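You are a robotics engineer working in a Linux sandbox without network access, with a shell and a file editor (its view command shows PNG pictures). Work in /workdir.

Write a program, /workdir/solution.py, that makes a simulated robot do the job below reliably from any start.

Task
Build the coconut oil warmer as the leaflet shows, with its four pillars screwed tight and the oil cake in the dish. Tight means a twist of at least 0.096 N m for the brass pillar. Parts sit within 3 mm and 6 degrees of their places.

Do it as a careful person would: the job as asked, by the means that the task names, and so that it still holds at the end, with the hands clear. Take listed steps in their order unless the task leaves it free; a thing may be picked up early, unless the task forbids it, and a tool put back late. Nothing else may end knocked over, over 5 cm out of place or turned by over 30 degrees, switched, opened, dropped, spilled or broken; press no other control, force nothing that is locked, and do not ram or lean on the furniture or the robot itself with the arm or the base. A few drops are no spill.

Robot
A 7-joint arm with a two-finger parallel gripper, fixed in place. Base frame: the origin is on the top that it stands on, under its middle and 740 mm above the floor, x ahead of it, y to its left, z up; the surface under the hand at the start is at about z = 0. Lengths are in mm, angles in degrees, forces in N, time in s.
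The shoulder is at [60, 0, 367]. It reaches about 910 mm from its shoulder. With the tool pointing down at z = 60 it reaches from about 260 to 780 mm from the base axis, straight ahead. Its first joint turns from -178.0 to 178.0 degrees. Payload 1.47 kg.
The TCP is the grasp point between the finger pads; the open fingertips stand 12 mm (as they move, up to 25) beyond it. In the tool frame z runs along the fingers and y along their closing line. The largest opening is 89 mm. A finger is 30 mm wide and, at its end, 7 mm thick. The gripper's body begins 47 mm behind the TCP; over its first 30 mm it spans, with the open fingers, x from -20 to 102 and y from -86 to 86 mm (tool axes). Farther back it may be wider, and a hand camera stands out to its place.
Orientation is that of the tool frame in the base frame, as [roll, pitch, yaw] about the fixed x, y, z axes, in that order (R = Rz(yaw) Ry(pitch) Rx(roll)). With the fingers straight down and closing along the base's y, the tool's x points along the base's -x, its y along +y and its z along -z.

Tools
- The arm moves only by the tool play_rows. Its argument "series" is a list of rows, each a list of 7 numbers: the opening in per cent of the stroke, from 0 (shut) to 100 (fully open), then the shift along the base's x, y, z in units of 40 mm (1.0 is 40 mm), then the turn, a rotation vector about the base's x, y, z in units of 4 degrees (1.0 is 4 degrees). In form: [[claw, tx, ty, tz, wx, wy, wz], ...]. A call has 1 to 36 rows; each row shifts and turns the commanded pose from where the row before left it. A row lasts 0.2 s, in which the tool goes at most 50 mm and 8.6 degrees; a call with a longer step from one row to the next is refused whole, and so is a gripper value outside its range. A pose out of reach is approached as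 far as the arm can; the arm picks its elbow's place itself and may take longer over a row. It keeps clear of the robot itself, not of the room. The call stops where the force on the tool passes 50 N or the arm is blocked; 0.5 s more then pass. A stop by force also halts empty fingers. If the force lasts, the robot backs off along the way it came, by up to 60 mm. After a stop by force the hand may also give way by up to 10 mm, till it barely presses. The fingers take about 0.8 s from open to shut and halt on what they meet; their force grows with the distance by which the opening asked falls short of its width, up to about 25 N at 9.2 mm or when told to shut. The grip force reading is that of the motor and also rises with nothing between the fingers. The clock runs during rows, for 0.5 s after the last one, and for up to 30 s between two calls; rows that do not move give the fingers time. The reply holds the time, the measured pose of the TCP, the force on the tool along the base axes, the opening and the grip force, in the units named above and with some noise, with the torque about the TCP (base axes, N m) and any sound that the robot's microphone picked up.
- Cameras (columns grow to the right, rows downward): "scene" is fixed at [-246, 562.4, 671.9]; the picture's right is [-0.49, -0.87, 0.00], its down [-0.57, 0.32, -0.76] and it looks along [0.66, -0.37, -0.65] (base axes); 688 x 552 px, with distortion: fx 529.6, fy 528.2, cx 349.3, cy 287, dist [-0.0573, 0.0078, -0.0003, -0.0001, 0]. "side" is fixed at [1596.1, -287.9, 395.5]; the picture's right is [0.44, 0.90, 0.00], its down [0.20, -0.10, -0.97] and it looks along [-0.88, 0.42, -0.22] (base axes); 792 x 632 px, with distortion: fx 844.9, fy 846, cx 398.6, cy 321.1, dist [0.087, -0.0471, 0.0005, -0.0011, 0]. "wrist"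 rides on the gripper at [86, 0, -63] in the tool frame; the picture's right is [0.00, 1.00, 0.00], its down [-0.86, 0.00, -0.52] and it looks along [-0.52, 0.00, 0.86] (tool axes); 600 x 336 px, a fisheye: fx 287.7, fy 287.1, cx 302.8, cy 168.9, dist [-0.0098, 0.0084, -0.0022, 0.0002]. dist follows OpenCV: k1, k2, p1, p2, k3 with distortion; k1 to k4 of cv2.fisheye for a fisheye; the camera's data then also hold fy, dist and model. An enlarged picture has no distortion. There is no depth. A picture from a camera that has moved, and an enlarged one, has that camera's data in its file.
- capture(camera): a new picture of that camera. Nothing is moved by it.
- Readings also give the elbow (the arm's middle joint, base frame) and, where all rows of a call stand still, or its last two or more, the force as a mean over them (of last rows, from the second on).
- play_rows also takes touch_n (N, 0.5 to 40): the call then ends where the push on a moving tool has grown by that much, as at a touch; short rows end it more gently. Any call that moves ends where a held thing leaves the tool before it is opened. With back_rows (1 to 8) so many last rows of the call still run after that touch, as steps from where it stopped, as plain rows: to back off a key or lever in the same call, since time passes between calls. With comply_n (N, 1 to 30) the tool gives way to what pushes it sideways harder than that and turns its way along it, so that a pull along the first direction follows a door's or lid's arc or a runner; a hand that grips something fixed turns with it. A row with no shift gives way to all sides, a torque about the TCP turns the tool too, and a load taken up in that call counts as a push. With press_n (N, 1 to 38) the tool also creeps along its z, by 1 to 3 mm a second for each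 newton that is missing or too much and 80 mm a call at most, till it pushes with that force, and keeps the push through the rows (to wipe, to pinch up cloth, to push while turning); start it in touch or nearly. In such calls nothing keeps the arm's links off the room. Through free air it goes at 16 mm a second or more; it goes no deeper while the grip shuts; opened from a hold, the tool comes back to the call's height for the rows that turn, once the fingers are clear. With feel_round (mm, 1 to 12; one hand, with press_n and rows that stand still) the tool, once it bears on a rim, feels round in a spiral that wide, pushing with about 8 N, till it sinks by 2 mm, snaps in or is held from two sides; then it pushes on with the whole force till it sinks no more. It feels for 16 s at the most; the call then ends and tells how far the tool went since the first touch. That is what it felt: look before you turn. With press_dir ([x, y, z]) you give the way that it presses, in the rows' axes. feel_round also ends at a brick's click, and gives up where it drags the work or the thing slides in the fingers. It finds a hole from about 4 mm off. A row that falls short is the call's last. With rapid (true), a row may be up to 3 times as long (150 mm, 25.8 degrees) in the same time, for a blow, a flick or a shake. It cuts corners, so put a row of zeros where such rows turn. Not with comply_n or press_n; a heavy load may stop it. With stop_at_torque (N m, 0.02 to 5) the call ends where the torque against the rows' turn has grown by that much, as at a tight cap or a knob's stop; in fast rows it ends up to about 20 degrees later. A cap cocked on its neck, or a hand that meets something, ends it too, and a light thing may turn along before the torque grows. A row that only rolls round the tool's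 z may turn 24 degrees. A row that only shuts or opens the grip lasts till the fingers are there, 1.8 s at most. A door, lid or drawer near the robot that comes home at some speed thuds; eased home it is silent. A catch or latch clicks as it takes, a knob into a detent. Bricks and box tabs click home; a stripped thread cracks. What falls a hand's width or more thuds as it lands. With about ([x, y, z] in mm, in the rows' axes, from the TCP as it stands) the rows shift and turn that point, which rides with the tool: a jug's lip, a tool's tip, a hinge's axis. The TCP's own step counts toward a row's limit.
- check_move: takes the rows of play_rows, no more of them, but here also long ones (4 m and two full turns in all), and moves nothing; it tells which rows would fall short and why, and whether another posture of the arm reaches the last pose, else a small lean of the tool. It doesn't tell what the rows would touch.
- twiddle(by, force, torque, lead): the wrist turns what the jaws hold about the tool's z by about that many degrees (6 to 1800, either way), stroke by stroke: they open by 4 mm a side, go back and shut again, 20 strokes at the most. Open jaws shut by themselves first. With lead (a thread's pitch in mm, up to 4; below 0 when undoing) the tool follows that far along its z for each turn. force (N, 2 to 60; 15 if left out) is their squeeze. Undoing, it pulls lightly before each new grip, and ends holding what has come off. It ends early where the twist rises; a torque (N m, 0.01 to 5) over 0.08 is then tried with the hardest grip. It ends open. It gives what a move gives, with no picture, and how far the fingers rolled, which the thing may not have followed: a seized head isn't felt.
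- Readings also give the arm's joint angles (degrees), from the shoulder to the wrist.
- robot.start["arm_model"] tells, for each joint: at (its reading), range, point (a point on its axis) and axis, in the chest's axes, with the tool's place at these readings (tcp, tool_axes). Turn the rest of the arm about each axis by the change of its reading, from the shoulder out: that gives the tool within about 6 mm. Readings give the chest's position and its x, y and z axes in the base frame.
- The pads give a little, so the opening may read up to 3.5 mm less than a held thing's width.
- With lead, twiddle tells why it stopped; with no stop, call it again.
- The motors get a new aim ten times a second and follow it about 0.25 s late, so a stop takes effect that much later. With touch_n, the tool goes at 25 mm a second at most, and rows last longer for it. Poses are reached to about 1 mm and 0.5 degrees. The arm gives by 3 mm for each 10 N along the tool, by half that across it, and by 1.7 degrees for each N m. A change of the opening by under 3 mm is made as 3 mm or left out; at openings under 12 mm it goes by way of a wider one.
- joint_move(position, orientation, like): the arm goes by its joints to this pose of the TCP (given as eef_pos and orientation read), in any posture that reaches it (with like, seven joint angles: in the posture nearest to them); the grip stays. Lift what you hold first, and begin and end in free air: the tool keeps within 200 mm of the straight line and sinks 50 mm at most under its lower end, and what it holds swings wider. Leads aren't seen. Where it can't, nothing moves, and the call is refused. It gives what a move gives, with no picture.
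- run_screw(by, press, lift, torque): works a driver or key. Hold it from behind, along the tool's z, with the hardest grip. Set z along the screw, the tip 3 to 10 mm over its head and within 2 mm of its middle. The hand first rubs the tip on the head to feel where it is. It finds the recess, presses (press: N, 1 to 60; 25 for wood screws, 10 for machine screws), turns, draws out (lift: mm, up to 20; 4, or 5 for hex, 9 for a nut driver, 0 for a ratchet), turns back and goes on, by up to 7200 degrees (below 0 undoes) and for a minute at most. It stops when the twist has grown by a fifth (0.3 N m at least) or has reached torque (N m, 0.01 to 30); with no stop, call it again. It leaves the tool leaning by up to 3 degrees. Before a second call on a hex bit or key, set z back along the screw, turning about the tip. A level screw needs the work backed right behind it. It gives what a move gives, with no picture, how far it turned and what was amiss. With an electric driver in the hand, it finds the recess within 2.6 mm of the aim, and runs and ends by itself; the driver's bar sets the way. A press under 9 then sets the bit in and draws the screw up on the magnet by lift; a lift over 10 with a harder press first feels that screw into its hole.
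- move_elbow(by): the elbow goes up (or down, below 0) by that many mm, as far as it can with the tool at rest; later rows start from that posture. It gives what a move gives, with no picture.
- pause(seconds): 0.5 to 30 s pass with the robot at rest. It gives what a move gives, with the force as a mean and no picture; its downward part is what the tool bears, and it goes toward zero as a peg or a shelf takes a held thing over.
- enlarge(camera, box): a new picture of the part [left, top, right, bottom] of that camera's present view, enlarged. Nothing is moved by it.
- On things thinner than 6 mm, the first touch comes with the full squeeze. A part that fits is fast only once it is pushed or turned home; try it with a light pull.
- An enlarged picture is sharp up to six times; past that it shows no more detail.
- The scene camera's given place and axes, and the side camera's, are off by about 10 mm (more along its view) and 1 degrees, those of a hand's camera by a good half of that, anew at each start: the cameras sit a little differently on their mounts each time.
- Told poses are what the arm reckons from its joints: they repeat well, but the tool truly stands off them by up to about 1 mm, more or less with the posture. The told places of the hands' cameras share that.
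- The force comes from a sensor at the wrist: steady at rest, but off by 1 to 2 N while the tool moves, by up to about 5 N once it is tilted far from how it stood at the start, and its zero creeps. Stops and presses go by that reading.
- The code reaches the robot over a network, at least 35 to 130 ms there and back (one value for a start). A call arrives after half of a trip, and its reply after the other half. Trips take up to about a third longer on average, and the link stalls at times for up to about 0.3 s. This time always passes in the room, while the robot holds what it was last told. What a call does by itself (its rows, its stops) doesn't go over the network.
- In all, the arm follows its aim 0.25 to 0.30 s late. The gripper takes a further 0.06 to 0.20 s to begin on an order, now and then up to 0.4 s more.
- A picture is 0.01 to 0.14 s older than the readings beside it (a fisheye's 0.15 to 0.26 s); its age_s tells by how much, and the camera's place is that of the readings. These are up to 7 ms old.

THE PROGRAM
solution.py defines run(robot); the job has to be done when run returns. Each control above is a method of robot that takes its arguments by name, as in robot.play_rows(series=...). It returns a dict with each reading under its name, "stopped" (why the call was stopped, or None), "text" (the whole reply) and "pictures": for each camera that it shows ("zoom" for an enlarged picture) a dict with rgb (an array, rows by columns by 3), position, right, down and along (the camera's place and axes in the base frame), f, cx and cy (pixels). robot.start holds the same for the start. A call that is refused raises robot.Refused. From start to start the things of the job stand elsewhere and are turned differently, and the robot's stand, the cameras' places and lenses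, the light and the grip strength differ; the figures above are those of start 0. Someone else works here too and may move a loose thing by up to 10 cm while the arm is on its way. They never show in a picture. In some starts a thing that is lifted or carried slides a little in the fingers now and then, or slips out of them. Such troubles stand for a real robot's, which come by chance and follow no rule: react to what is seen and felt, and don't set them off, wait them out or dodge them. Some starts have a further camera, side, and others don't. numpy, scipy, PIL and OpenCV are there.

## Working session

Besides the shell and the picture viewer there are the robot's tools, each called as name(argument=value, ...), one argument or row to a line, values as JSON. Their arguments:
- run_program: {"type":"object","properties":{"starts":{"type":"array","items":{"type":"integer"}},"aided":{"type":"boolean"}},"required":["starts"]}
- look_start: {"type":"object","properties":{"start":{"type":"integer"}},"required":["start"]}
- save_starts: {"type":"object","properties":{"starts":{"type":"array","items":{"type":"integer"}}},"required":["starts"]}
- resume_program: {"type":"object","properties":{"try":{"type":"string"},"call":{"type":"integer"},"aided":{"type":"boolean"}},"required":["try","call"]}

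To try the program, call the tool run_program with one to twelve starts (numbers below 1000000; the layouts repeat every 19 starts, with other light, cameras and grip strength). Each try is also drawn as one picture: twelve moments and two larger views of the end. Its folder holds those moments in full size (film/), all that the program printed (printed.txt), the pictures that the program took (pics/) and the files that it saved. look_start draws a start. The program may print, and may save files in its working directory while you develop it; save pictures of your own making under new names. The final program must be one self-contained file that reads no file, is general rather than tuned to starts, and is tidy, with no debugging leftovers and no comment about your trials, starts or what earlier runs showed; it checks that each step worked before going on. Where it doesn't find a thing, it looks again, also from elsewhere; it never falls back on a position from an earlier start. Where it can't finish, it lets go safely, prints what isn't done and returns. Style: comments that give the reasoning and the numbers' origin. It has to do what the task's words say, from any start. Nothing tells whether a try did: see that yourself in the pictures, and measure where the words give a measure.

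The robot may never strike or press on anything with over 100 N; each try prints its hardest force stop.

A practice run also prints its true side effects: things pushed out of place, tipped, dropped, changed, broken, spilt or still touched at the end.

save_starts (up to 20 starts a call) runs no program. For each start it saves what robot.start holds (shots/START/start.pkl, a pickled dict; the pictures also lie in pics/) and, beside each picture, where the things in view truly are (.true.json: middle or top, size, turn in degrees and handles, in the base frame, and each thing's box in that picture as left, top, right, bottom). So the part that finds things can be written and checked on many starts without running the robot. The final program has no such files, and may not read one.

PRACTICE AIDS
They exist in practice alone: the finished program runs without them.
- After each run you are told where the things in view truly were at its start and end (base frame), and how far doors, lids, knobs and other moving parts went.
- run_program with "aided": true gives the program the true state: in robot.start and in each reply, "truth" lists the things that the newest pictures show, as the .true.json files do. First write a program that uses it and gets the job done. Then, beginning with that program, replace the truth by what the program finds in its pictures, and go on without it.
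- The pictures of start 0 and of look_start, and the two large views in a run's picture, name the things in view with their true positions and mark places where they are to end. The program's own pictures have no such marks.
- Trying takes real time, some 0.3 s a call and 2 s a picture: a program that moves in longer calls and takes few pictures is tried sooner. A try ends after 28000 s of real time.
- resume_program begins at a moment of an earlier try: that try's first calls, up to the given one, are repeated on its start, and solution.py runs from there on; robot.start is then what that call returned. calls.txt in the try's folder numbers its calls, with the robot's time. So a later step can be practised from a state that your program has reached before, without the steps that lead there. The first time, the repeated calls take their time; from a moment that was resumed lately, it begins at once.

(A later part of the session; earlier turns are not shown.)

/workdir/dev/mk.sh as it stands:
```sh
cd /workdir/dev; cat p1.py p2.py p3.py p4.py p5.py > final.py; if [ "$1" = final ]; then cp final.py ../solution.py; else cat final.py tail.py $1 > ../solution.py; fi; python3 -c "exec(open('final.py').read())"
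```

```bash
cd /workdir/dev; cat p5.py; cat tail.py; cat drop.py
```

```text
# ------------------------------------------------------------------------------ the job

# How each part is gripped: its width there, and the fingertips' height over its underside.
# Low parts are held high, so that the fingers stay over the rims that they go into. The
# plate is wider than the hand opens, so one finger goes into its middle hole.
GRIPS = {"pillar": (18, 44), "cup": (43.4, 6.5), "tealight": (36.6, 7), "chimney": (58, 34),
         "plate": (41.6, -3), "dish": (58, 22), "cake": (39.2, 10), "lid": (16, 16.5),
         "dipper": (20, 88), "brush": (16, 96)}
PLATE_GRIP_OFFSET = 38.2        # from the plate's middle to midway between those fingers
HOVER = 80.0            # from so far back along the fingers a part is in mid-picture
STEEPEST = 52.0         # a tool tilted further has its body or camera on the table
LIFT = 45.0             # takes a part out of the 17 mm deep rack, even if it slides on the way
TIGHT = 0.16            # N m: well over the 0.096 asked, to allow for the sensor's error
MISHAPS = 7             # so many troubles in one step mean that it can't be done


class Seat:
    """A part's pose on its host, or on the table if there is none.

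    The part sinks by `depth` into its fit. Where the fingers can't follow, it may be let go
    up to `fall` higher. It counts as there within `play`, and the task's 6 degrees.
    """

    def __init__(self, host, local, depth=0, fall=0, play=3):
        self.host, self.local, self.depth, self.fall, self.play = host, local, depth, fall, play

    @property
    def pose(self):
        return self.local if self.host is None else self.host.pose @ self.local

    def holds(self, part):
        return apart(part.pose, self.pose) < self.play and lean(part.pose) < 6


def grasp_pose(part, yaw, tilt, bite=0.0):
    """The tool pose that grips a part; the tilt is about the closing line, so the pads lie flat."""
    width, tips = GRIPS[part.kind]
    pose = part.pose @ shift(z=tips) @ tool_turn(yaw, tilt)
    # A tilted finger has a low corner. Gripping near it keeps it off the table.
    if part.kind == "plate":
        return pose @ shift(7 * pose[2, 0], PLATE_GRIP_OFFSET, bite - fingertip(width))
    return pose @ shift(np.clip(30 * pose[2, 0], -10, 10), 0, bite - fingertip(width))


def awkwardness(pose):
    """A cost for tilting the tool, above all sideways, and for turning the last joint far."""
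    if 180 - lean(pose) > STEEPEST:
        return np.inf
    _, _, _, yaw, tilt, roll = polar(pose)
    return abs(tilt) * (1 + abs(np.sin(np.radians(yaw)))) + tilt ** 2 / 60 + 2 * abs(roll) + abs(yaw) / 40


class Job:
    def __init__(self, robot):
        self.robot, self.arm = robot, Arm(robot)
        self.world = World(self.arm.hand)
        self.scout = Scout(robot, self.arm, self.world)
        self.slate = self.world["slate"]

    def cheapest(self, trials, weigh):
        """Of (cost, choice), the cheapest that has room and that the arm says it can reach.

        `weigh` turns a choice into its further cost, its tool poses and its outcome, or None.
        """
        queue = sorted((cost, n, choice, None) for n, (cost, choice) in enumerate(trials) if cost < np.inf)
        while queue:
            cost, n, choice, poses = heapq.heappop(queue)
            if poses is None:
                weighed = weigh(*choice)
                if weighed:
                    heapq.heappush(queue, (cost + weighed[0], n, weighed[2], weighed[1]))
                continue
            way = np.linspace(polar(self.arm.aim), polar(poses[0]), 6)
            if self.arm.reaches([from_polar(450, *step[1:]) for step in way] + poses):
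                return choice
        return None

    # ---- taking a part

    def choose_grasp(self, part):
        """The tool's pose in the part's frame, and its opening.

        Tool and grip are as upright as reach and room allow. A part on its side is thus
        taken aslant, so that the tool can stand it up by tilting as far the other way.
        """
        width, world = GRIPS[part.kind][0], self.world
        bites = (8, 5.5, 3, 0) if lean(part.pose) > 20 else (0, -2.5, -5)
        if part.kind == "pillar" and lean(part.pose) <= 20:
            bites = (0, -4, -8, -12, -16)

        def weigh(yaw, tilt):
            for bite, gap in itertools.product(bites, (8, 4)):
                grasp = grasp_pose(part, yaw, tilt, bite)
                poses = [grasp @ shift(z=-back) for back in (HOVER, 45, 25, 10, 0)] + [shift(z=LIFT) @ grasp]
                if not world.arm_fits(poses[::4] + poses[5:]):
                    return None
                balls = hand_balls(width + 2 * gap)
                gaps, floor = (np.min(room) for room in world.room(poses, balls, but=part))
                own = clearance([part], carry(grasp, balls[:, :3])) - balls[:, 3]
                if gaps > 2.5 and floor > 1.5 and own.min() > -1:
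                    cost = 2 * max(0, 12 - gaps) + 8 - gap + 20 * bites.index(bite) / (1 + 2 * (part.kind == "pillar"))
                    return cost, poses, (inverse(part.pose) @ grasp, width + 2 * gap)
            return None

        angles = itertools.product(range(0, 360, 10 if part.round else 90), range(-140, 141, 5))
        choice = self.cheapest([(awkwardness(grasp_pose(part, yaw, tilt)) + tilt ** 2 / 60
                                 + 200 * (abs(tilt) > STEEPEST - 5), (yaw, tilt))
                                for yaw, tilt in angles], weigh)
        if choice is None:
            raise Trouble(f"the hand has no way to the {part.kind}")
        return choice

    def locate(self, part):
        """Looks at a part from the pose before its grip, and gives it up for lost if it isn't there."""
        scout, rack = self.scout, self.world["rack"]
        if 45 < lean(part.pose) < 135 and part.kind not in REVERSIBLE:
            seen = scout.sight_ends(part)
        elif part.on is not rack:
            seen = scout.sight(part)
        elif scout.sight(rack):
            seen = scout.sight(part, 0.8, sway=13)      # as far as the rack's holes let it lean
        else:
            return rack.lose()
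        if not seen:
            part.likely.append(part.pose)
            part.lose()

    def reach_for(self, grasp):
        """Goes the last stretch along the fingers, ready to stop at a touch."""
        arm = self.arm
        arm.go([grasp @ shift(z=-HOVER)])
        if not arm.follow([grasp], 5.0, touch_n=6):
            arm.settle(grasp, np.zeros((1, 3)))
        elif apart(arm.pose, grasp) < 4:
            arm.go([arm.pose @ shift(z=-1)])
        else:
            raise Trouble("the fingers met something on their way down")

    def pick(self, part):
        """Takes a part, unless it turns out not to be where it was thought."""
        arm, (width, tips) = self.arm, GRIPS[part.kind]
        grasp, opening = self.choose_grasp(part)
        self.scout.travel(part.pose @ grasp @ shift(z=-HOVER), opening)
        expected = part.pose @ grasp
        self.locate(part)
        if part.pose is None or not alike(part.pose @ grasp, expected, 7, 15):
            return
        self.reach_for(part.pose @ grasp)
        arm.grip(0)
        arm.rest()
        if not self.feels(part) or arm.opening > width + 5:
            raise Trouble(f"the fingers closed to {arm.opening} mm on the {part.kind}")
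        part.likely = [part.pose]
        way_out = part.pose[:3, 2] if part.on else np.array([0, 0, 1])
        # The fingers have centred the part between them.
        centre = 0 if part.round else PLATE_GRIP_OFFSET + (width - arm.opening) / 2
        local = inverse(arm.pose) @ part.pose
        part.on, part.local = arm.hand, shift(y=-centre - carry(local, np.array([0, 0, tips]))[1]) @ local
        arm.go([shift(*LIFT * way_out) @ arm.aim], 6.0)
        arm.rest()
        self.check_hold(part)

    def feels(self, part):
        """Whether the shut fingers are still held apart by the part; the pads give by 3.5 mm."""
        return self.arm.opening > GRIPS[part.kind][0] - 6

    def check_hold(self, part):
        """Sees how a part lies in the fingers, where it may have slid or swung."""
        if not self.feels(part):
            raise Trouble(f"the {part.kind} has slipped out")
        view, before = self.arm.close_up(part, 10), part.local
        pivot = self.arm.pose @ shift(z=fingertip(self.arm.opening) - 8)
        trials = [(SURE, before)]
        for reach in ([4, 1, 4, 1.5, 4], [12, 1, 12, 1.5, 20]):
            part.local = before
            trials.append((self.world.fit(view, part, [*reach, 2 * (not part.round)], pivot), part.local))
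            if trials[-1][0] > 0.8:
                break
        part.local = max(trials, key=lambda trial: trial[0])[1]

    # ---- seating a part

    def hand_at(self, part, seat, spin, fall):
        return shift(z=fall) @ seat.pose @ turn(z=spin) @ inverse(part.local)

    def choose_seating(self, part, seats):
        """A seat, the part's turn about its axis and its fall, for which the hand has room."""
        world, shut, opened = self.world, hand_balls(self.arm.opening), hand_balls(self.arm.opening + 9)

        def weigh(seat, spin):
            for fall in range(seat.fall + 1):
                goal = self.hand_at(part, seat, spin, fall)
                poses = [shift(z=up) @ goal for up in (HOVER, 45, 25, 10, 0)]
                poses += [goal @ shift(z=-back) for back in (25, HOVER)]
                if not world.arm_fits(poses[::2]):
                    return None
                gaps, floor = world.room(poses, np.vstack([shut, opened]))
                if min(gaps.min(), floor.min()) > 0.7:
                    return 3 * fall + 2 * max(0, 12 - gaps[:4].min()), poses, (seat, spin, fall)
            return None

        spins = itertools.product(seats, range(0, 360, 10 if part.round else 90))
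        return self.cheapest([(awkwardness(self.hand_at(part, *choice, 0)), choice) for choice in spins], weigh)

    def lower(self, part, seat, spin, fall):
        """Lowers a part into its seat by touch. False if it meets something higher, or nothing."""
        arm = self.arm
        goal = self.hand_at(part, seat, spin, fall)
        feet = [(0, 0, 0)] if part.round else [(*corner, 0) for corner in CORNERS]
        above = max(seat.depth - fall, 0) + 3
        arm.go([shift(z=arm.pose[2, 3] - goal[2, 3]) @ goal])
        arm.go([shift(z=above + 12) @ goal], 15.0)
        if arm.follow([shift(z=above) @ goal], 3.0, touch_n=5):
            return False
        arm.settle(shift(z=above) @ goal, carry(part.local, np.array(feet, float)))
        if not arm.follow([shift(z=-4.0 * (fall == 0)) @ goal], 1.5, touch_n=4) and not fall:
            return False
        # What is well inside a deep socket can only sink further once it is let go.
        slack = 8 if seat.depth > 20 and not fall else 2.5
        if arm.pose[2, 3] - goal[2, 3] > slack and self.feels(part) and seat.host and not fall:
            arm.act("play_rows", series=[[arm.claw, 0, 0, 0, 0, 0, 0]] * 5,
                    press_n=8, feel_round=3, press_dir=[0, 0, -1])
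        return arm.pose[2, 3] - goal[2, 3] < slack and self.feels(part)

    def withdraw(self):
        self.arm.go([self.arm.pose @ shift(z=-25)], 6.0)
        self.arm.go([self.arm.aim @ shift(z=25 - HOVER)], 20.0)
        self.arm.rest()

    def place(self, part, seats):
        """Brings the held part to one of the seats. False if its grip suits none of them."""
        arm, scout = self.arm, self.scout
        choice = self.choose_seating(part, seats)
        if choice is None:
            return False
        seat, spin, _ = choice
        expected = self.hand_at(part, *choice)
        scout.travel(shift(z=HOVER) @ expected)
        self.check_hold(part)
        if seat.host and not scout.sight(self.slate):
            self.slate.lose()
            return True
        if seat.host not in (None, self.slate):
            scout.sight(seat.host, 1.5)
        goal = self.hand_at(part, *choice)
        # After a slide in the fingers, the room round the hand has to be judged anew.
        if not alike(goal, expected, 3, 3):
            return True
        if not self.lower(part, *choice):
            raise Trouble(f"the {part.kind} won't go down into its place")
        part.put(seat.pose @ turn(z=spin), seat.host)
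        arm.grip(arm.opening + 9)
        self.withdraw()
        return True

    def put_down(self, part):
        """Sets a part on the table for a new grip: upright, or else with its top toward the arm."""
        spots = [shift(*spot) for spot in self.world.free_spots()]
        on_side = shift(z=part.radius) @ turn(y=-90) @ shift(z=-part.height / 2)
        lying = [spot @ turn(z=polar(spot)[1] + yaw) @ on_side for spot in spots for yaw in (0, 30, -30)]
        if not any(self.place(part, [Seat(None, pose) for pose in poses]) for poses in (spots, lying)):
            raise Trouble(f"there is no way to put the {part.kind} down")

    def confirm(self, part, seat):
        """Whether a look shows the part in its seat. What isn't seen there counts as lost."""
        scout = self.scout
        if apart(self.arm.pose, seat.pose) > 250:
            scout.travel(next(scout.lookouts(seat.pose[:3, 3])))
        # A part that was found in its seat after a fall is taken to sit flat there.
        part.put(seat.pose @ turn(z=heading(part.pose[:, 0]) - heading(seat.pose[:, 0])), seat.host)
        if not scout.sight(self.slate):
            self.slate.lose()
        # The slender parts lean as far as their fit allows.
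        elif not (scout.sight(part, 0.8, sway=4) if part.height > 80 else scout.sight(part, seat.play)):
            part.lose()
        return part.pose is not None and seat.holds(part)

    def stand_over(self, place, opening):
        """Hovers with the tool upright over a place on the slate. Returns its turn there."""
        def weigh(attitude):
            poses = [shift(*place + [0, 0, up]) @ attitude for up in (HOVER, 0)]
            return (0, poses, attitude) if self.world.arm_fits(poses) else None

        attitudes = [tool_turn(yaw) for yaw in range(0, 360, 10)]
        attitude = self.cheapest([(awkwardness(shift(*place) @ a), [a]) for a in attitudes], weigh)
        if attitude is None:
            raise Trouble("the hand can't stand upright over the slate")
        self.scout.travel(shift(*place + [0, 0, HOVER]) @ attitude, opening)
        if not self.scout.sight(self.slate):
            self.slate.lose()
            raise Trouble("the slate has been moved")
        return attitude

    def screw_down(self, pillar, seat):
        """Grips a pillar that stands on its stud, and turns it till it is tight."""
        arm = self.arm
        pillar.put(seat.pose, self.slate)
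        # It is gripped high, so that the turning knuckles pass over its neighbours.
        attitude = self.stand_over(grasp_pose(pillar, 0, 0, -12)[:3, 3], GRIPS["pillar"][0] + 16)
        self.reach_for(shift(*grasp_pose(pillar, 0, 0, -12)[:3, 3]) @ attitude)
        # The thread takes four turns, and one call makes three.
        for _ in range(4):
            reply = arm.act("twiddle", by=1800, force=15, torque=TIGHT, lead=1)
            arm.claw = 100 * arm.opening / OPEN
            if "rose to the torque" in reply["text"]:
                seat.local = shift(*seat.local[:2, 3], SLATE_TOP)
                pillar.put(seat.pose, self.slate)
                return self.withdraw()
        raise Trouble("a pillar doesn't get tight")

    def centre_cake(self, cake, seat):
        """The cake may land up to 5 mm off the dish's middle. Shut fingertips slide it there."""
        arm, top = self.arm, [0, 0, 18 + fingertip(0)]
        attitude = self.stand_over(cake.pose[:3, 3] + top, 0)
        touch = shift(*cake.pose[:3, 3] + top) @ attitude
        arm.go([shift(z=20) @ touch], 15.0)
        if not arm.follow([shift(z=4) @ touch], 3.0, touch_n=4):
            arm.settle(shift(z=4) @ touch, np.zeros((1, 3)))
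            arm.follow([shift(z=-3) @ touch], 0.6, touch_n=2)
        if abs(arm.pose[2, 3] - touch[2, 3]) > 2:
            raise Trouble("the fingers didn't come down on the cake")
        # Half a mm deeper they press with about 3 N, and the cake goes with them.
        pressed = shift(z=-0.5) @ arm.pose
        arm.go([pressed, shift(*seat.pose[:2, 3] - cake.pose[:2, 3]) @ pressed], 1.0)
        cake.put(seat.pose, seat.host)
        self.withdraw()

    # ---- the steps

    def advance(self, part, seat):
        """Does what comes next for a part. True once it is seen where it belongs."""
        self.scout.search([thing for thing in self.world.things if thing.kind != "rest"])
        if part is self.world.held:
            part.likely[1:] = [seat.pose]
            if not self.place(part, [seat]):
                self.put_down(part)
        elif not seat.holds(part):
            self.pick(part)
        elif not self.confirm(part, seat):
            return False
        elif part.kind == "pillar" and seat.local[2, 3] > SLATE_TOP:
            self.screw_down(part, seat)
        elif part.kind == "cake" and apart(part.pose, seat.pose) > 1.8:
            self.centre_cake(part, seat)
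        else:
            return True
        return False

    def lower_here(self):
        """Goes straight down till what is in the fingers touches something."""
        self.arm.follow([shift(z=-self.arm.pose[2, 3]) @ self.arm.pose], 5.0, touch_n=4)

    def recover(self):
        """Backs off after a trouble, and takes note of what is no longer where it was."""
        arm, part = self.arm, self.world.held
        arm.act("pause", seconds=1)
        if part and self.feels(part):
            arm.follow([shift(z=25) @ arm.pose], 6.0, touch_n=8)
            return
        if part and arm.opening > 3:        # it hangs by its very end
            self.lower_here()
        if part:
            part.lose()
        if arm.opening > 3 and arm.reading["gripper_force"] > 1:
            arm.grip(arm.opening + 9)
        if arm.pose[2, 3] < 250:
            arm.follow([arm.pose @ shift(z=-HOVER)], 8.0)
            if not part and self.scout.calibrated:
                self.scout.review()

    def persist(self, action):
        """Repeats an action till it says that it is done, and recovers from its troubles."""
        mishaps = 0
        for _ in range(5 * MISHAPS):
            try:
                if action():
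                    return
            except (Trouble, self.robot.Refused):
                mishaps += 1
                if mishaps == MISHAPS:
                    raise
                self.recover()
        raise Trouble("it keeps coming out wrong")

    def prepare(self):
        if not self.scout.calibrated:
            self.scout.unfold()
            self.scout.calibrate()
        self.scout.survey()
        self.scout.search(self.world.loose)
        return True

    def steps(self):
        """The leaflet's steps in their order, each as a part and its seat."""
        world, slate = self.world, self.slate
        pillars = [thing for thing in world.things if thing.kind == "pillar"]
        steps = [(pillar, Seat(slate, shift(*stud, 24), 6)) for pillar, stud in zip(pillars, STUDS)]
        steps += [(world["cup"], Seat(slate, shift(*RING, SLATE_TOP), 4, fall=1)),
                  (world["tealight"], Seat(world["cup"], shift(z=6), 8, fall=8)),
                  (world["chimney"], Seat(slate, shift(*RING, SLATE_TOP), 14)),
                  (world["plate"], Seat(slate, shift(*RING, SLATE_TOP + 78), 11)),
                  (world["dish"], Seat(world["plate"], shift(z=-2), 10)),
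                  (world["cake"], Seat(world["dish"], shift(z=14), 28, fall=30, play=7)),
                  (world["lid"], Seat(world["dish"], shift(z=37), 5))]
        return steps + [(world[kind], Seat(slate, shift(*at, SLATE_TOP), 26)) for kind, at in SOCKETS.items()]

    def let_go(self):
        """Sets down what is in the hand: on a bare spot, or else right where it is."""
        arm, world = self.arm, self.world
        with contextlib.suppress(Trouble, self.robot.Refused):
            if world.held:
                self.put_down(world.held)
        if world.held:
            self.lower_here()
            arm.grip(arm.opening + 9)
            arm.follow([arm.pose @ shift(z=-HOVER)], 8.0)

    def build(self):
        left = self.steps()
        # At the end the parts that lie on top are checked once more, from well clear of them.
        on_top = left[-3:]
        try:
            self.persist(self.prepare)
            while left:
                self.persist(lambda: self.advance(*left[0]))
                left.pop(0)
            left = on_top
            self.scout.try_travel(next(self.scout.lookouts(self.slate.pose[:3, 3])))
            while left:
                self.persist(lambda: self.advance(*left[0]))
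                left.pop(0)
        except (Trouble, self.robot.Refused) as trouble:
            self.let_go()
            print(f"Stopped, because {trouble}. Not done:", ", ".join(part.kind for part, _ in left))


def run(robot):
    Job(robot).build()


# ======== practice only
import pickle, traceback, time
np.set_printoptions(legacy='1.25',precision=2,suppress=True,linewidth=200)
_LOG=open('log.txt','w'); _D=[]; _J=[None]; _N=[0]
def log(*a):
    print(f"{_J[0].arm.reading['t']:6.1f}" if _J[0] else '',*a,file=_LOG,flush=True)
class Spy:
    def __init__(s,r): s.r=r; s.start=r.start; s.Refused=r.Refused
    def __getattr__(s,n):
        def f(**k):
            r=getattr(s.r,n)(**k); _N[0]+=1
            if n in('twiddle',) or r.get('stopped') or (n=='check_move' and 'every row is in reach' not in r['text']) or 'sound' in r['text'] or 'feel_round' in k:
                log(f'   #{_N[0]}',n,{a:b for a,b in k.items() if a!='series'},' | '.join(l for l in r['text'].split('\n') if not l.startswith(('chest','elbow','t:','gripper_f','joint','orientation','mean f','torque'))).replace('the force on the tool changed by as much as was asked','TOUCH').replace("; the commanded pose now lies on the row's line, as far along as the tool got",'')[:520])
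            return r
        return f
_match=match
def match(view,thing,riders,others,reach,pivot=None):
    p0=thing.pose; s=_match(view,thing,riders,others,reach,pivot); p1=thing.pose
    F=p0 if pivot is None else pivot; F=np.eye(4) if pivot is None else F
    if not hasattr(view,'id'): view.id=_N[0]+1000*sum(d['id']%1000==_N[0] for d in _D); _D.append(dict(id=view.id,pic=view.picture,mount=view.mount,balls=view.balls,fits=[],hand=_J[0].arm.pose,width=_J[0].arm.opening))
    held=thing.on is _J[0].arm.hand
    [d for d in _D if d['id']==view.id][0]['fits'].append(dict(kind=thing.kind,p0=p0,p1=p1,s=s,held=held,reach=list(reach),pivot=pivot,riders=[(r.kind,r.pose) for r in riders],others=[(r.kind,r.pose) for r in others]))
    if reach[0] not in (24,) and not (reach[2]==14) and (thing.on or thing.last_seen is None or s>.55): log(f"   #{view.id} fit {thing.kind}{' HELD' if held else ''} {s:.2f} d",(p1[:3,3]-p0[:3,3])@F[:3,:3],'rot',turn_between(p0,p1)@F[:3,:3],'at',p1[:3,3].round(1),f'lean {lean(p1):.0f}' if lean(p1)>5 else '')
    return s
def _wrap(cls,name,after=None):
    f=getattr(cls,name)
    def g(self,*a,**k):
        t=time.time()
        try: r=f(self,*a,**k)
        except Trouble as e:
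            if not hasattr(e,'seen'): e.seen=1; log(f'#{_N[0]}',name,'TROUBLE',str(e)[:90]); print(round(_J[0].arm.reading['t']),name,*[x.kind for x in a if isinstance(x,Thing)],str(e).replace('a move was stopped: stopped in row','')[:40])
            raise
        o=after(self,*a,r)
        if o is not None: log(f'#{_N[0]}',name,*[x.kind for x in a if isinstance(x,Thing)],o,f'({time.time()-t:.0f}s)')
        return r
    setattr(cls,name,g)
_st=lambda s,*a:f"{polar(s.arm.pose).round(0)} w{s.arm.opening} g{s.arm.reading['gripper_force']} e{(s.arm.reading['elbow']-SHOULDER)@toward(polar(s.arm.pose)[1]+90):.0f}"
_wrap(Job,'choose_grasp',lambda s,p,r:f"{polar(p.pose@r[0]).round()} open {r[1]} theta {180-lean(r[0]):.0f}")
_wrap(Job,'choose_seating',lambda s,p,seats,r:f"{polar(s.hand_at(p,*r)).round()} fall {r[2]} {'' if r[0].host else 'RELAY'}" if r else 'NONE')
for n in 'pick recover screw_down centre_cake let_go'.split(): _wrap(Job,n,_st)
_S={}
def _done(s,p,seat,r):
    if not r: return None
    _K[0]+=1; _dump(s,p.kind)
    return f"DONE off {(p.pose[:3,3]-seat.pose[:3,3])}"
_K=[0]
def _dump(s,kind):
    W=s.world; ix=lambda t:None if t is None else -1 if t is W.hand else W.things.index(t)
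    st={k:v for k,v in s.robot.start.items() if k!='pictures'}; st['pictures']={k:{a:b for a,b in v.items() if a!='rgb'} for k,v in s.robot.start['pictures'].items()}
    _S[len(_S)]=dict(call=_N[0],kind=kind,done=_K[0],things=[(ix(t.on),t.local,t.likely) for t in W.things],table=W.table,mount=s.arm.mount,start=st); pickle.dump(_S,open('states.pkl','wb'))
_wrap(Job,'advance',_done)
_wrap(Job,'lower',lambda s,part,seat,spin,fall,r:f"{r} off {part.pose[:3,3]-seat.pose[:3,3]} lean {lean(part.pose):.1f} F {s.arm.reading['wrist_force']}")
_wrap(Scout,'calibrate',lambda s,r:f"{s.arm.mount[:3,3]} {turn_between(np.eye(4),s.arm.mount)}")
_wrap(Scout,'try_travel',lambda s,*a:None if a[-1] else f'NO WAY {polar(s.arm.aim).round()} {polar(a[0]).round()}')
_wrap(Scout,'spot_fallen',lambda s,v,p,r:'not found' if p.pose is None else f'FOUND {p.middle()} lean {lean(p.pose):.0f}')
_wrap(Job,'prepare',lambda s,r:{t.kind:(*t.pose[:2,3].round().astype(int).tolist(),round(heading(t.pose[:,0]))) for t in s.world.things[:10] if t.pose is not None})
_init=Job.__init__
def _i(self,robot): _init(self,robot); _J[0]=self
Job.__init__=_i
_run=run
def run(robot):
    t=time.time()
    try: _run(Spy(robot))
    except Exception as e:
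        print('END',repr(e)[:200]); log('END',repr(e),[f'{f.name}:{f.lineno}' for f in traceback.extract_tb(e.__traceback__) if f.name not in 'gf'])
        robot.capture(camera='wrist'); robot.capture(camera='scene')
    finally:
        for d in _D: d['pic']={**d['pic'],'rgb':cv2.imencode('.jpg',d['pic']['rgb'],[1,97,cv2.IMWRITE_JPEG_SAMPLING_FACTOR,cv2.IMWRITE_JPEG_SAMPLING_FACTOR_444])[1]}
        pickle.dump(_D,open('fits.pkl','wb')); print('sim',_J[0].arm.reading['t'],'real',round(time.time()-t))

# ---- deliberate drops, to practise the recovery
PLAN=__PLAN__
_cnt={}
def _letfall(job,why):
    a=job.arm; log('DROP',job.world.held.kind,why,job.world.held.pose[:3,3]); print('DROP',job.world.held.kind,why)
    w=np.random.default_rng(_N[0]).normal(size=2); w*=1.0/np.linalg.norm(w); job.robot.play_rows(series=[[0,0,0,.1,w[0],w[1],0]]*4+[[min(100,a.claw+100*(a.opening+14)/OPEN),0,0,0,0,0,0]]*3+[[min(100,a.claw+100*(a.opening+14)/OPEN),0,0,.3,-w[0],-w[1],0]]*4); job.robot.pause(seconds=1); a._read(job.robot.play_rows(series=[[0,0,0,0,0,0,0]]))
    _dump(job,job.world.held.kind)
    raise Trouble('the held thing left the tool')
def _plan(job):
    return PLAN[int(abs(job.robot.start['pictures']['scene']['position'][0])*10)%len(PLAN)]
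def _due(job,phase):
    p=job.world.held
    if p is None: return False
    key=(p.kind,phase); _cnt[key]=_cnt.get(key,0)+1
    return [p.kind,phase,_cnt[key]] in _plan(job)
_ch=Job.check_hold
def _check(s,part):
    over=getattr(part,'_n',0); part._n=over+1
    if _due(s,'lift' if apart(part.pose,part.likely[0])<60 else 'hover'): _letfall(s,'check')
    return _ch(s,part)
Job.check_hold=_check
_go=Arm.go
def _go2(s,path,step=40.0,**g):
    j=_J[0]
    if step==32.0 and len(path)>10 and _due(j,'way'):
        _go(s,path[:len(path)//2],step); _letfall(j,'way')
    return _go(s,path,step,**g)
Arm.go=_go2
```

```bash
cd /workdir; ls; ls tries 2>/dev/null | tail -8; for s in 12 3; do f=$(ls -d */021_start$s); echo == $f; grep -n -A28 DROP $f/log.txt | cut -c1-230 | tail -42; done
```

```text
dev
kin0.py
pics
runs
shots
solution.py
start0
v
== runs/021_start12
46:  85.5 DROP pillar way [659.57 162.41 137.55]
47-  91.6 #69 try_travel TROUBLE the held thing left the tool
48-  93.1 #70 recover [622.  15. 273.   7.  20.  -0.] w0.0 g22.2 e-22 (2s)
49-  96.5    #78 fit pillar 0.82 d [1.72 1.56 0.  ] rot [-0.   0.  -1.2] at [668.7 169.    9. ] lean 90
50-  96.5    #79 fit pillar 0.74 d [ 7.77 -3.27  0.  ] rot [ 0.   -0.    3.51] at [593.8 190.2   9. ] lean 90
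51-  96.5    #80 fit pillar 0.71 d [12.61  0.78 12.5 ] rot [  0.39 -13.82  -0.  ] at [668.8 168.7  16.7] lean 94
52-  96.5    #83 fit pillar 0.65 d [16.14  4.98 12.45] rot [ 4.96 -6.5  -0.  ] at [593.9 189.9  13.3] lean 101
53-  96.5 #83 spot_fallen pillar FOUND [625.93 181.09   9.  ] lean 90 (20s)
54-  96.5 #83 choose_grasp TROUBLE the hand has no way to the pillar
55- 106.6 #84 recover [560.  15. 400.   0.  31.  -0.] w88.7 g0.0 e7 (6s)
56- 106.6 #84 choose_grasp TROUBLE the hand has no way to the pillar
57- 112.5 #85 recover [560.  15. 400.   0.  31.  -0.] w88.7 g0.1 e7 (6s)
58- 112.5 #85 choose_grasp TROUBLE the hand has no way to the pillar
59- 118.6 #86 recover [560.  15. 400.   0.  31.  -0.] w88.7 g0.1 e7 (7s)
60- 118.6 #86 choose_grasp TROUBLE the hand has no way to the pillar
61- 124.4 #87 recover [560.  15. 400.   0.  31.  -0.] w88.7 g0.2 e7 (6s)
62- 124.4 #87 choose_grasp TROUBLE the hand has no way to the pillar
63- 130.3 #88 recover [560.  15. 400.   0.  31.  -0.] w88.7 g0.1 e7 (5s)
64- 130.3 #88 choose_grasp TROUBLE the hand has no way to the pillar
65- 130.3 #88 let_go [560.  15. 400.   0.  31.  -0.] w88.7 g0.1 e7 (0s)
== runs/021_start3
54- 100.4 #91 spot_fallen pillar not found (43s)
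55- 114.0    #106 fit pillar 0.65 d [-7.53 -1.63  7.66] rot [-0.18  2.27  0.  ] at [613.6 255.4  78. ] lean 157
56- 114.0    #108 fit pillar 0.69 d [ 5.84  2.35 12.7 ] rot [ 3.33 -9.63  0.  ] at [650.9 216.2   7.9] lean 62
57- 114.0    #113 fit pillar 0.58 d [20.25 -7.39 -1.28] rot [ -5.73 -16.79   0.  ] at [618.1 260.1  -1.2] lean 6
58- 114.0    #114 fit pillar 0.66 d [ 4.46 -6.99 12.89] rot [-5.84 -9.9   0.  ] at [649.6 217.5  10.3] lean 62
59- 114.0    #116 fit pillar 0.57 d [-7.82 -1.32 -9.03] rot [ 0.61 -5.18 -0.  ] at [595.9 259.7  43.9] lean 103
60- 114.0    #118 fit pillar 0.69 d [-3.95  0.68  2.52] rot [-1.24 12.12 -0.  ] at [649.1 218.1  11.3] lean 62
61- 114.0 #118 spot_fallen pillar FOUND [625.56 246.4   28.54] lean 62 (63s)
62- 114.0 #119 choose_grasp pillar [614.  23.  53. -77.  -3.   8.] open 34 theta 65 (8s)
63- 138.7    #124 fit pillar 0.72 d [-0.67  0.45 -0.23] rot [-0.22 -0.13  0.  ] at [650.9 215.5   8.4] lean 62
64- 152.5    #135 fit pillar HELD 0.73 d [-0.34 -0.41  1.61] rot [ 0.56 -0.92 -0.  ] at [650.7 216.   51.5] lean 61
65- 152.5    #135 fit pillar HELD 0.73 d [-0.34 -0.41  1.62] rot [ 0.56 -0.93 -0.  ] at [650.7 216.   51.5] lean 61
66- 152.5 #135 pick pillar [613.  23.  98. -77.  -3.   7.] w17.7 g26.1 e18 (47s)
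67- 152.5 #135 choose_seating pillar NONE (0s)
68- 152.5 #135 choose_seating pillar NONE (0s)
69- 152.5 #136 choose_seating pillar [424.  38.  32.   0.  26.  -1.] fall 0 RELAY (1s)
70- 163.8    #142 fit pillar HELD 0.69 d [0.09 0.03 0.01] rot [-0.27 -0.13  0.  ] at [437.2 296.6  89.1] lean 90
71- 163.8    #142 fit pillar HELD 0.69 d [0.08 0.03 0.02] rot [-0.27 -0.15  0.  ] at [437.2 296.6  89.1] lean 90
72- 170.0    #147 play_rows {'touch_n': 4} eef_pos: [393.2, 262.4, 31.7] | wrist_force: [0.5, 0.1, -0.6] | width: 17.7 | stopped in row 4: TOUCH
73- 171.4 #147 lower pillar True off [-0.33 -0.03  0.28] lean 90.0 F [0.5, 0.1, -0.6] (14s)
74- 177.4 #152 choose_grasp pillar [429.  38.  30.   0.  45.  -0.] open 34 theta 45 (1s)
75- 182.3    #157 fit pillar 0.56 d [-0.14 -0.13  0.  ] rot [0.  0.  0.3] at [436.8 297.3   9. ] lean 90
76- 182.3    #158 fit pillar 0.85 d [8.46 6.07 0.  ] rot [ 0.   -0.    0.37] at [375.5 248.4   9. ] lean 90
--
86: 205.9 DROP pillar way [414.13 201.44  89.07]
87- 212.1 #179 try_travel TROUBLE the held thing left the tool
88- 216.6 #181 recover [476.  36. 244.  33. -30.   0.] w0.0 g19.4 e-22 (6s)
89- 221.2    #190 fit pillar 0.88 d [-1.57  2.44  0.  ] rot [ 0.    0.   -3.27] at [284.5 252.7   9. ] lean 90
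90- 221.2    #191 fit pillar 0.70 d [-0.32  1.77  0.  ] rot [ 0.   -0.    1.58] at [339.3 308.2   9. ] lean 90
91- 221.2    #192 fit pillar 0.89 d [23.98  8.18  3.65] rot [  5.93 -17.15   0.  ] at [284.3 252.6   8.6] lean 91
92- 221.2    #193 fit pillar 0.67 d [20.77 -9.26 10.68] rot [ -7.6 -11.4  -0. ] at [337.3 305.8   9.5] lean 96
93- 221.2 #195 spot_fallen pillar FOUND [315.79 284.35   9.  ] lean 90 (28s)
94- 221.2 #195 choose_grasp TROUBLE the hand has no way to the pillar
95- 232.9 #196 recover [489.  33. 400.   0.  24.  -0.] w88.7 g0.0 e33 (5s)
96- 232.9 #196 choose_grasp TROUBLE the hand has no way to the pillar
97- 237.4 #197 recover [489.  33. 400.   0.  24.  -0.] w88.7 g0.1 e33 (5s)
98- 237.4 #197 choose_grasp TROUBLE the hand has no way to the pillar
99- 242.2 #198 recover [489.  33. 400.   0.  24.  -0.] w88.7 g0.1 e33 (4s)
100- 242.2 #198 choose_grasp TROUBLE the hand has no way to the pillar
101- 246.9 #199 recover [489.  33. 400.   0.  24.  -0.] w88.7 g0.1 e33 (4s)
102- 246.9 #199 choose_grasp TROUBLE the hand has no way to the pillar
103- 246.9 #199 let_go [489.  33. 400.   0.  24.  -0.] w88.7 g0.1 e33 (0s)
```

```bash
cd /workdir/dev; sh mk.sh; wc -l ../solution.py
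```

```text
1768 ../solution.py
```

run_program(
  starts=[1,4,8,10,11,14,15,16,17],
)

```text
start 1: the simulator could not run this start; take another

start 4: the program ran to its end; ended at 1129 s after 609 calls; force stops 0; side effects: none; picture: runs/022_start4/film.png
truly, at the start (base frame, mm): slate base middle [432.0, 81.0, 23.0], turned -80.0 degrees; candle cup middle [405.0, 306.0, 7.0], turned -114.0 degrees; tealight middle [659.0, 28.0, 9.0], turned 88.0 degrees; glass chimney middle [750.0, 264.0, 28.0], turned -159.0 degrees; top plate middle [568.0, 313.0, 16.0], turned 13.0 degrees; teal dish middle [214.0, 327.0, 21.0], turned -124.0 degrees; coconut oil cake middle [87.0, 342.0, 9.0], turned -113.0 degrees; teal lid middle [646.0, 184.0, 15.0], turned -94.0 degrees; round brush middle [242.0, 203.0, 69.0], turned -7.0 degrees; oil dipper middle [297.0, 196.0, 63.0], turned -7.0 degrees; brass pillar middle [179.0, 154.0, 50.0], turned -7.0 degrees; brass pillar middle [235.0, 147.0, 50.0], turned -7.0 degrees; brass pillar middle [290.0, 140.0, 50.0], turned -7.0 degrees; brass pillar middle [186.0, 209.0, 50.0], turned -7.0 degrees; plate rest middle [568.0, 313.0, 6.0], turned 13.0 degrees; leaflet middle [486.0, 557.0, 133.0], turned -12.0 degrees
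truly, at the end (base frame, mm): slate base middle [430.0, 81.0, 23.0], turned -80.0 degrees; candle cup middle [426.0, 109.0, 27.0], turned -134.0 degrees; tealight middle [426.0, 110.0, 35.0], turned 97.0 degrees; glass chimney middle [426.0, 109.0, 48.0], turned -159.0 degrees; top plate middle [425.0, 109.0, 102.0], turned 10.0 degrees; teal dish middle [425.0, 110.0, 117.0], turned -163.0 degrees; coconut oil cake middle [425.0, 110.0, 119.0], turned 171.0 degrees; teal lid middle [425.0, 110.0, 147.0], turned -94.0 degrees; round brush middle [478.0, 9.0, 84.0], turned -61.0 degrees; oil dipper middle [410.0, -3.0, 78.0], turned -45.0 degrees; brass pillar middle [479.0, 72.0, 65.0], turned 158.0 degrees; brass pillar middle [388.0, 55.0, 65.0], turned -70.0 degrees; brass pillar middle [372.0, 146.0, 65.0], turned -40.0 degrees; brass pillar middle [463.0, 162.0, 65.0], turned -19.0 degrees
sim 1127.9 real 2011

start 8: the program ran to its end; ended at 1118 s after 617 calls; force stops 0; side effects: none; picture: runs/022_start8/film.png
truly, at the start (base frame, mm): slate base middle [377.0, -340.0, 23.0], turned 137.0 degrees; candle cup middle [487.0, -256.0, 7.0], turned -126.0 degrees; tealight middle [242.0, 19.0, 9.0], turned 70.0 degrees; glass chimney middle [362.0, -67.0, 28.0], turned -145.0 degrees; top plate middle [147.0, -187.0, 16.0], turned 135.0 degrees; teal dish middle [346.0, -502.0, 21.0], turned 166.0 degrees; coconut oil cake middle [621.0, -422.0, 9.0], turned 133.0 degrees; teal lid middle [200.0, -405.0, 15.0], turned -16.0 degrees; round brush middle [512.0, -516.0, 69.0], turned 122.0 degrees; oil dipper middle [482.0, -469.0, 63.0], turned 122.0 degrees; brass pillar middle [589.0, -533.0, 50.0], turned 122.0 degrees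; brass pillar middle [559.0, -486.0, 50.0], turned 122.0 degrees; brass pillar middle [529.0, -439.0, 50.0], turned 122.0 degrees; brass pillar middle [542.0, -563.0, 50.0], turned 122.0 degrees; plate rest middle [147.0, -187.0, 6.0], turned 135.0 degrees
truly, at the end (base frame, mm): slate base middle [377.0, -340.0, 23.0], turned 136.0 degrees; candle cup middle [397.0, -359.0, 27.0], turned -139.0 degrees; tealight middle [397.0, -359.0, 35.0], turned 15.0 degrees; glass chimney middle [397.0, -359.0, 48.0], turned -178.0 degrees; top plate middle [397.0, -360.0, 102.0], turned 47.0 degrees; teal dish middle [396.0, -360.0, 117.0], turned -178.0 degrees; coconut oil cake middle [397.0, -359.0, 119.0], turned 122.0 degrees; teal lid middle [396.0, -361.0, 147.0], turned 11.0 degrees; round brush middle [295.0, -310.0, 84.0], turned 117.0 degrees; oil dipper middle [342.0, -261.0, 78.0], turned 126.0 degrees; brass pillar middle [332.0, -361.0, 65.0], turned 101.0 degrees; brass pillar middle [395.0, -294.0, 65.0], turned 89.0 degrees; brass pillar middle [462.0, -358.0, 65.0], turned 66.0 degrees; brass pillar middle [399.0, -425.0, 65.0], turned 117.0 degrees
917 pick cake the fingers closed to 0.0 mm on the cake
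sim 1116.5 real 1914

start 10: the program ran to its end; ended at 1215 s after 609 calls; force stops 0; side effects: none; picture: runs/022_start10/film.png
truly, at the start (base frame, mm): slate base middle [555.0, -140.0, 23.0], turned 138.0 degrees; candle cup middle [362.0, -265.0, 7.0], turned -70.0 degrees; tealight middle [403.0, 67.0, 9.0], turned 170.0 degrees; glass chimney middle [258.0, 151.0, 28.0], turned 165.0 degrees; top plate middle [283.0, -97.0, 16.0], turned 158.0 degrees; teal dish middle [545.0, -386.0, 21.0], turned 25.0 degrees; coconut oil cake middle [759.0, -115.0, 9.0], turned -177.0 degrees; teal lid middle [412.0, -203.0, 15.0], turned 136.0 degrees; round brush middle [658.0, -357.0, 69.0], turned 143.0 degrees; oil dipper middle [613.0, -324.0, 63.0], turned 143.0 degrees; brass pillar middle [736.0, -346.0, 50.0], turned 143.0 degrees; brass pillar middle [691.0, -312.0, 50.0], turned 143.0 degrees; brass pillar middle [647.0, -279.0, 50.0], turned 143.0 degrees; brass pillar middle [703.0, -391.0, 50.0], turned 143.0 degrees; plate rest middle [283.0, -97.0, 6.0], turned 158.0 degrees; leaflet middle [328.0, -494.0, 133.0], turned 142.0 degrees
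truly, at the end (base frame, mm): slate base middle [554.0, -140.0, 23.0], turned 138.0 degrees; candle cup middle [576.0, -159.0, 27.0], turned -62.0 degrees; tealight middle [575.0, -159.0, 35.0], turned 134.0 degrees; glass chimney middle [576.0, -159.0, 48.0], turned 93.0 degrees; top plate middle [575.0, -159.0, 102.0], turned 137.0 degrees; teal dish middle [575.0, -159.0, 117.0], turned 34.0 degrees; coconut oil cake middle [574.0, -159.0, 119.0], turned 176.0 degrees; teal lid middle [575.0, -159.0, 147.0], turned 154.0 degrees; round brush middle [472.0, -112.0, 84.0], turned 158.0 degrees; oil dipper middle [517.0, -61.0, 78.0], turned 154.0 degrees; brass pillar middle [510.0, -162.0, 65.0], turned 169.0 degrees; brass pillar middle [572.0, -94.0, 65.0], turned 118.0 degrees; brass pillar middle [640.0, -156.0, 65.0], turned 98.0 degrees; brass pillar middle [578.0, -224.0, 65.0], turned 148.0 degrees
sim 1213.4 real 2097

start 11: the program ran to its end; ended at 1175 s after 645 calls; force stops 0; side effects: none; picture: runs/022_start11/film.png
truly, at the start (base frame, mm): slate base middle [440.0, 235.0, 23.0], turned 180.0 degrees; candle cup middle [385.0, 395.0, 7.0], turned 79.0 degrees; tealight middle [283.0, 284.0, 9.0], turned 4.0 degrees; glass chimney middle [414.0, 92.0, 28.0], turned 120.0 degrees; top plate middle [255.0, 99.0, 16.0], turned -174.0 degrees; teal dish middle [600.0, 100.0, 21.0], turned 180.0 degrees; coconut oil cake middle [695.0, 75.0, 9.0], turned 19.0 degrees; teal lid middle [246.0, 384.0, 15.0], turned -172.0 degrees; round brush middle [716.0, 238.0, 69.0], turned -163.0 degrees; oil dipper middle [662.0, 222.0, 63.0], turned -163.0 degrees; brass pillar middle [753.0, 308.0, 50.0], turned -163.0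 degrees; brass pillar middle [699.0, 292.0, 50.0], turned -163.0 degrees; brass pillar middle [646.0, 275.0, 50.0], turned -163.0 degrees; brass pillar middle [769.0, 255.0, 50.0], turned -163.0 degrees; leaflet middle [365.0, -112.0, 133.0], turned 174.0 degrees; plate rest middle [255.0, 99.0, 6.0], turned -174.0 degrees
truly, at the end (base frame, mm): slate base middle [440.0, 235.0, 23.0], turned 180.0 degrees; candle cup middle [469.0, 234.0, 27.0], turned 36.0 degrees; tealight middle [469.0, 234.0, 35.0], turned -28.0 degrees; glass chimney middle [469.0, 234.0, 48.0], turned 128.0 degrees; top plate middle [468.0, 235.0, 102.0], turned 90.0 degrees; teal dish middle [468.0, 235.0, 117.0], turned -160.0 degrees; coconut oil cake middle [468.0, 233.0, 119.0], turned 38.0 degrees; teal lid middle [469.0, 235.0, 147.0], turned 158.0 degrees; round brush middle [360.0, 200.0, 84.0], turned -150.0 degrees; oil dipper middle [360.0, 268.0, 78.0], turned -134.0 degrees; brass pillar middle [422.0, 189.0, 65.0], turned -132.0 degrees; brass pillar middle [422.0, 281.0, 65.0], turned 174.0 degrees; brass pillar middle [514.0, 281.0, 65.0], turned 146.0 degrees; brass pillar middle [514.0, 189.0, 65.0], turned -159.0 degrees
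550 pick pillar  8: the held thing left the tool; the co
814 pick chimney the fingers met something on their way d
sim 1173.8 real 2121

start 14: the program ran to its end; ended at 1022 s after 497 calls; force stops 0; side effects: none; picture: runs/022_start14/film.png
truly, at the start (base frame, mm): slate base middle [429.0, 196.0, 23.0], turned -45.0 degrees; candle cup middle [355.0, 407.0, 7.0], turned -32.0 degrees; tealight middle [280.0, 459.0, 9.0], turned -124.0 degrees; glass chimney middle [115.0, 425.0, 28.0], turned 47.0 degrees; top plate middle [219.0, 187.0, 16.0], turned 178.0 degrees; teal dish middle [654.0, 78.0, 21.0], turned -126.0 degrees; coconut oil cake middle [590.0, 426.0, 9.0], turned -1.0 degrees; teal lid middle [49.0, 289.0, 15.0], turned 150.0 degrees; round brush middle [676.0, 206.0, 69.0], turned -180.0 degrees; oil dipper middle [620.0, 206.0, 63.0], turned -180.0 degrees; brass pillar middle [732.0, 262.0, 50.0], turned -180.0 degrees; brass pillar middle [676.0, 262.0, 50.0], turned -180.0 degrees; brass pillar middle [620.0, 262.0, 50.0], turned -180.0 degrees; brass pillar middle [732.0, 206.0, 50.0], turned -180.0 degrees; plate rest middle [219.0, 187.0, 6.0], turned 178.0 degrees
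truly, at the end (base frame, mm): slate base middle [429.0, 195.0, 23.0], turned -45.0 degrees; candle cup middle [409.0, 215.0, 27.0], turned -47.0 degrees; tealight middle [410.0, 214.0, 35.0], turned -146.0 degrees; glass chimney middle [409.0, 215.0, 48.0], turned 2.0 degrees; top plate middle [409.0, 215.0, 102.0], turned 135.0 degrees; teal dish middle [409.0, 216.0, 117.0], turned -102.0 degrees; coconut oil cake middle [409.0, 215.0, 119.0], turned -9.0 degrees; teal lid middle [8.0, 210.0, 15.0], turned 154.0 degrees; round brush middle [676.0, 206.0, 69.0], turned -180.0 degrees; oil dipper middle [620.0, 206.0, 63.0], turned -180.0 degrees; brass pillar middle [474.0, 215.0, 65.0], turned 176.0 degrees; brass pillar middle [409.0, 150.0, 65.0], turned 155.0 degrees; brass pillar middle [344.0, 215.0, 65.0], turned 148.0 degrees; brass pillar middle [409.0, 280.0, 65.0], turned -161.0 degrees
986 pick lid the fingers closed to 0.0 mm on the lid
997 choose_grasp lid the hand has no way to the lid
1003 choose_grasp lid the hand has no way to the lid
1008 choose_grasp lid the hand has no way to the lid
1012 choose_grasp lid the hand has no way to the lid
1017 choose_grasp lid the hand has no way to the lid
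1022 choose_grasp lid the hand has no way to the lid
Stopped, because the hand has no way to the lid. Not done: lid, dipper, brush
sim 1022.2 real 1828

start 15: the program ran to its end; ended at 1099 s after 615 calls; force stops 0; side effects: none; picture: runs/022_start15/film.png
truly, at the start (base frame, mm): slate base middle [488.0, 249.0, 23.0], turned -90.0 degrees; candle cup middle [405.0, 446.0, 7.0], turned 168.0 degrees; tealight middle [340.0, 127.0, 9.0], turned -142.0 degrees; glass chimney middle [288.0, 416.0, 28.0], turned 71.0 degrees; top plate middle [264.0, 251.0, 16.0], turned 169.0 degrees; teal dish middle [599.0, 512.0, 21.0], turned 85.0 degrees; coconut oil cake middle [634.0, 190.0, 9.0], turned -109.0 degrees; teal lid middle [115.0, 302.0, 15.0], turned -146.0 degrees; round brush middle [712.0, 275.0, 69.0], turned -166.0 degrees; oil dipper middle [658.0, 262.0, 63.0], turned -166.0 degrees; brass pillar middle [753.0, 343.0, 50.0], turned -166.0 degrees; brass pillar middle [699.0, 330.0, 50.0], turned -166.0 degrees; brass pillar middle [644.0, 316.0, 50.0], turned -166.0 degrees; brass pillar middle [767.0, 289.0, 50.0], turned -166.0 degrees; plate rest middle [264.0, 251.0, 6.0], turned 169.0 degrees
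truly, at the end (base frame, mm): slate base middle [488.0, 249.0, 23.0], turned -90.0 degrees; candle cup middle [488.0, 277.0, 27.0], turned 128.0 degrees; tealight middle [488.0, 277.0, 35.0], turned -141.0 degrees; glass chimney middle [488.0, 277.0, 48.0], turned 18.0 degrees; top plate middle [488.0, 277.0, 102.0], turned 90.0 degrees; teal dish middle [488.0, 277.0, 117.0], turned 75.0 degrees; coconut oil cake middle [489.0, 276.0, 119.0], turned -106.0 degrees; teal lid middle [489.0, 277.0, 147.0], turned 164.0 degrees; round brush middle [522.0, 169.0, 84.0], turned -170.0 degrees; oil dipper middle [454.0, 169.0, 78.0], turned -171.0 degrees; brass pillar middle [534.0, 231.0, 65.0], turned -170.0 degrees; brass pillar middle [442.0, 231.0, 65.0], turned 157.0 degrees; brass pillar middle [442.0, 323.0, 65.0], turned 154.0 degrees; brass pillar middle [534.0, 323.0, 65.0], turned -160.0 degrees; leaflet middle [382.0, -70.0, 133.0], turned -178.0 degrees; parts block middle [705.0, 302.0, 11.0], turned -166.0 degrees
sim 1098.0 real 2004

start 16: the program ran to its end; ended at 1101 s after 590 calls; force stops 0; side effects: none; picture: runs/022_start16/film.png
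truly, at the start (base frame, mm): slate base middle [511.0, 126.0, 23.0], turned 95.0 degrees; candle cup middle [337.0, 188.0, 7.0], turned 116.0 degrees; tealight middle [528.0, -45.0, 9.0], turned -83.0 degrees; glass chimney middle [204.0, 271.0, 28.0], turned -70.0 degrees; top plate middle [326.0, -23.0, 16.0], turned 158.0 degrees; teal dish middle [775.0, -108.0, 21.0], turned -15.0 degrees; coconut oil cake middle [629.0, 334.0, 9.0], turned 159.0 degrees; teal lid middle [173.0, -66.0, 15.0], turned 170.0 degrees; round brush middle [714.0, 103.0, 69.0], turned 180.0 degrees; oil dipper middle [658.0, 103.0, 63.0], turned 180.0 degrees; brass pillar middle [770.0, 158.0, 50.0], turned 180.0 degrees; brass pillar middle [714.0, 159.0, 50.0], turned 180.0 degrees; brass pillar middle [658.0, 159.0, 50.0], turned 180.0 degrees; brass pillar middle [770.0, 102.0, 50.0], turned 180.0 degrees; plate rest middle [326.0, -23.0, 6.0], turned 158.0 degrees; parts block middle [714.0, 131.0, 11.0], turned 180.0 degrees
truly, at the end (base frame, mm): slate base middle [510.0, 126.0, 23.0], turned 95.0 degrees; candle cup middle [513.0, 98.0, 27.0], turned 101.0 degrees; tealight middle [513.0, 98.0, 35.0], turned -62.0 degrees; glass chimney middle [513.0, 98.0, 48.0], turned -116.0 degrees; top plate middle [513.0, 98.0, 102.0], turned -175.0 degrees; teal dish middle [513.0, 99.0, 117.0], turned 10.0 degrees; coconut oil cake middle [513.0, 98.0, 119.0], turned 145.0 degrees; teal lid middle [513.0, 99.0, 147.0], turned -166.0 degrees; round brush middle [469.0, 203.0, 84.0], turned -165.0 degrees; oil dipper middle [538.0, 208.0, 78.0], turned -166.0 degrees; brass pillar middle [463.0, 140.0, 65.0], turned 166.0 degrees; brass pillar middle [555.0, 148.0, 65.0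], turned 152.0 degrees; brass pillar middle [562.0, 56.0, 65.0], turned 115.0 degrees; brass pillar middle [471.0, 48.0, 65.0], turned -180.0 degrees
sim 1099.9 real 1895

start 17: the program ran to its end; ended at 1077 s after 593 calls; force stops 0; side effects: none; picture: runs/022_start17/film.png
truly, at the start (base frame, mm): slate base middle [388.0, -167.0, 23.0], turned -154.0 degrees; candle cup middle [631.0, -111.0, 7.0], turned -44.0 degrees; tealight middle [466.0, 11.0, 9.0], turned 24.0 degrees; glass chimney middle [326.0, 256.0, 28.0], turned -151.0 degrees; top plate middle [220.0, 31.0, 16.0], turned 145.0 degrees; teal dish middle [713.0, -284.0, 21.0], turned -110.0 degrees; coconut oil cake middle [812.0, -183.0, 9.0], turned 114.0 degrees; teal lid middle [368.0, 81.0, 15.0], turned -168.0 degrees; round brush middle [520.0, -376.0, 69.0], turned 149.0 degrees; oil dipper middle [473.0, -347.0, 63.0], turned 149.0 degrees; brass pillar middle [597.0, -357.0, 50.0], turned 149.0 degrees; brass pillar middle [550.0, -328.0, 50.0], turned 149.0 degrees; brass pillar middle [502.0, -299.0, 50.0], turned 149.0 degrees; brass pillar middle [568.0, -405.0, 50.0], turned 149.0 degrees; leaflet middle [261.0, -421.0, 133.0], turned 126.0 degrees; parts block middle [535.0, -352.0, 11.0], turned 149.0 degrees
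truly, at the end (base frame, mm): slate base middle [387.0, -166.0, 23.0], turned -154.0 degrees; candle cup middle [412.0, -155.0, 27.0], turned -88.0 degrees; tealight middle [412.0, -155.0, 35.0], turned -19.0 degrees; glass chimney middle [412.0, -155.0, 48.0], turned 115.0 degrees; top plate middle [412.0, -154.0, 102.0], turned 26.0 degrees; teal dish middle [412.0, -154.0, 117.0], turned -115.0 degrees; coconut oil cake middle [411.0, -155.0, 119.0], turned 98.0 degrees; teal lid middle [412.0, -154.0, 147.0], turned 158.0 degrees; round brush middle [330.0, -232.0, 84.0], turned 145.0 degrees; oil dipper middle [300.0, -171.0, 78.0], turned 156.0 degrees; brass pillar middle [391.0, -216.0, 65.0], turned 170.0 degrees; brass pillar middle [351.0, -133.0, 65.0], turned 106.0 degrees; brass pillar middle [433.0, -93.0, 65.0], turned -120.0 degrees; brass pillar middle [473.0, -176.0, 65.0], turned 166.0 degrees; leaflet middle [261.0, -421.0, 133.0], turned 126.0 degrees; parts block middle [535.0, -352.0, 11.0], turned 149.0 degrees
sim 1076.0 real 1883
```

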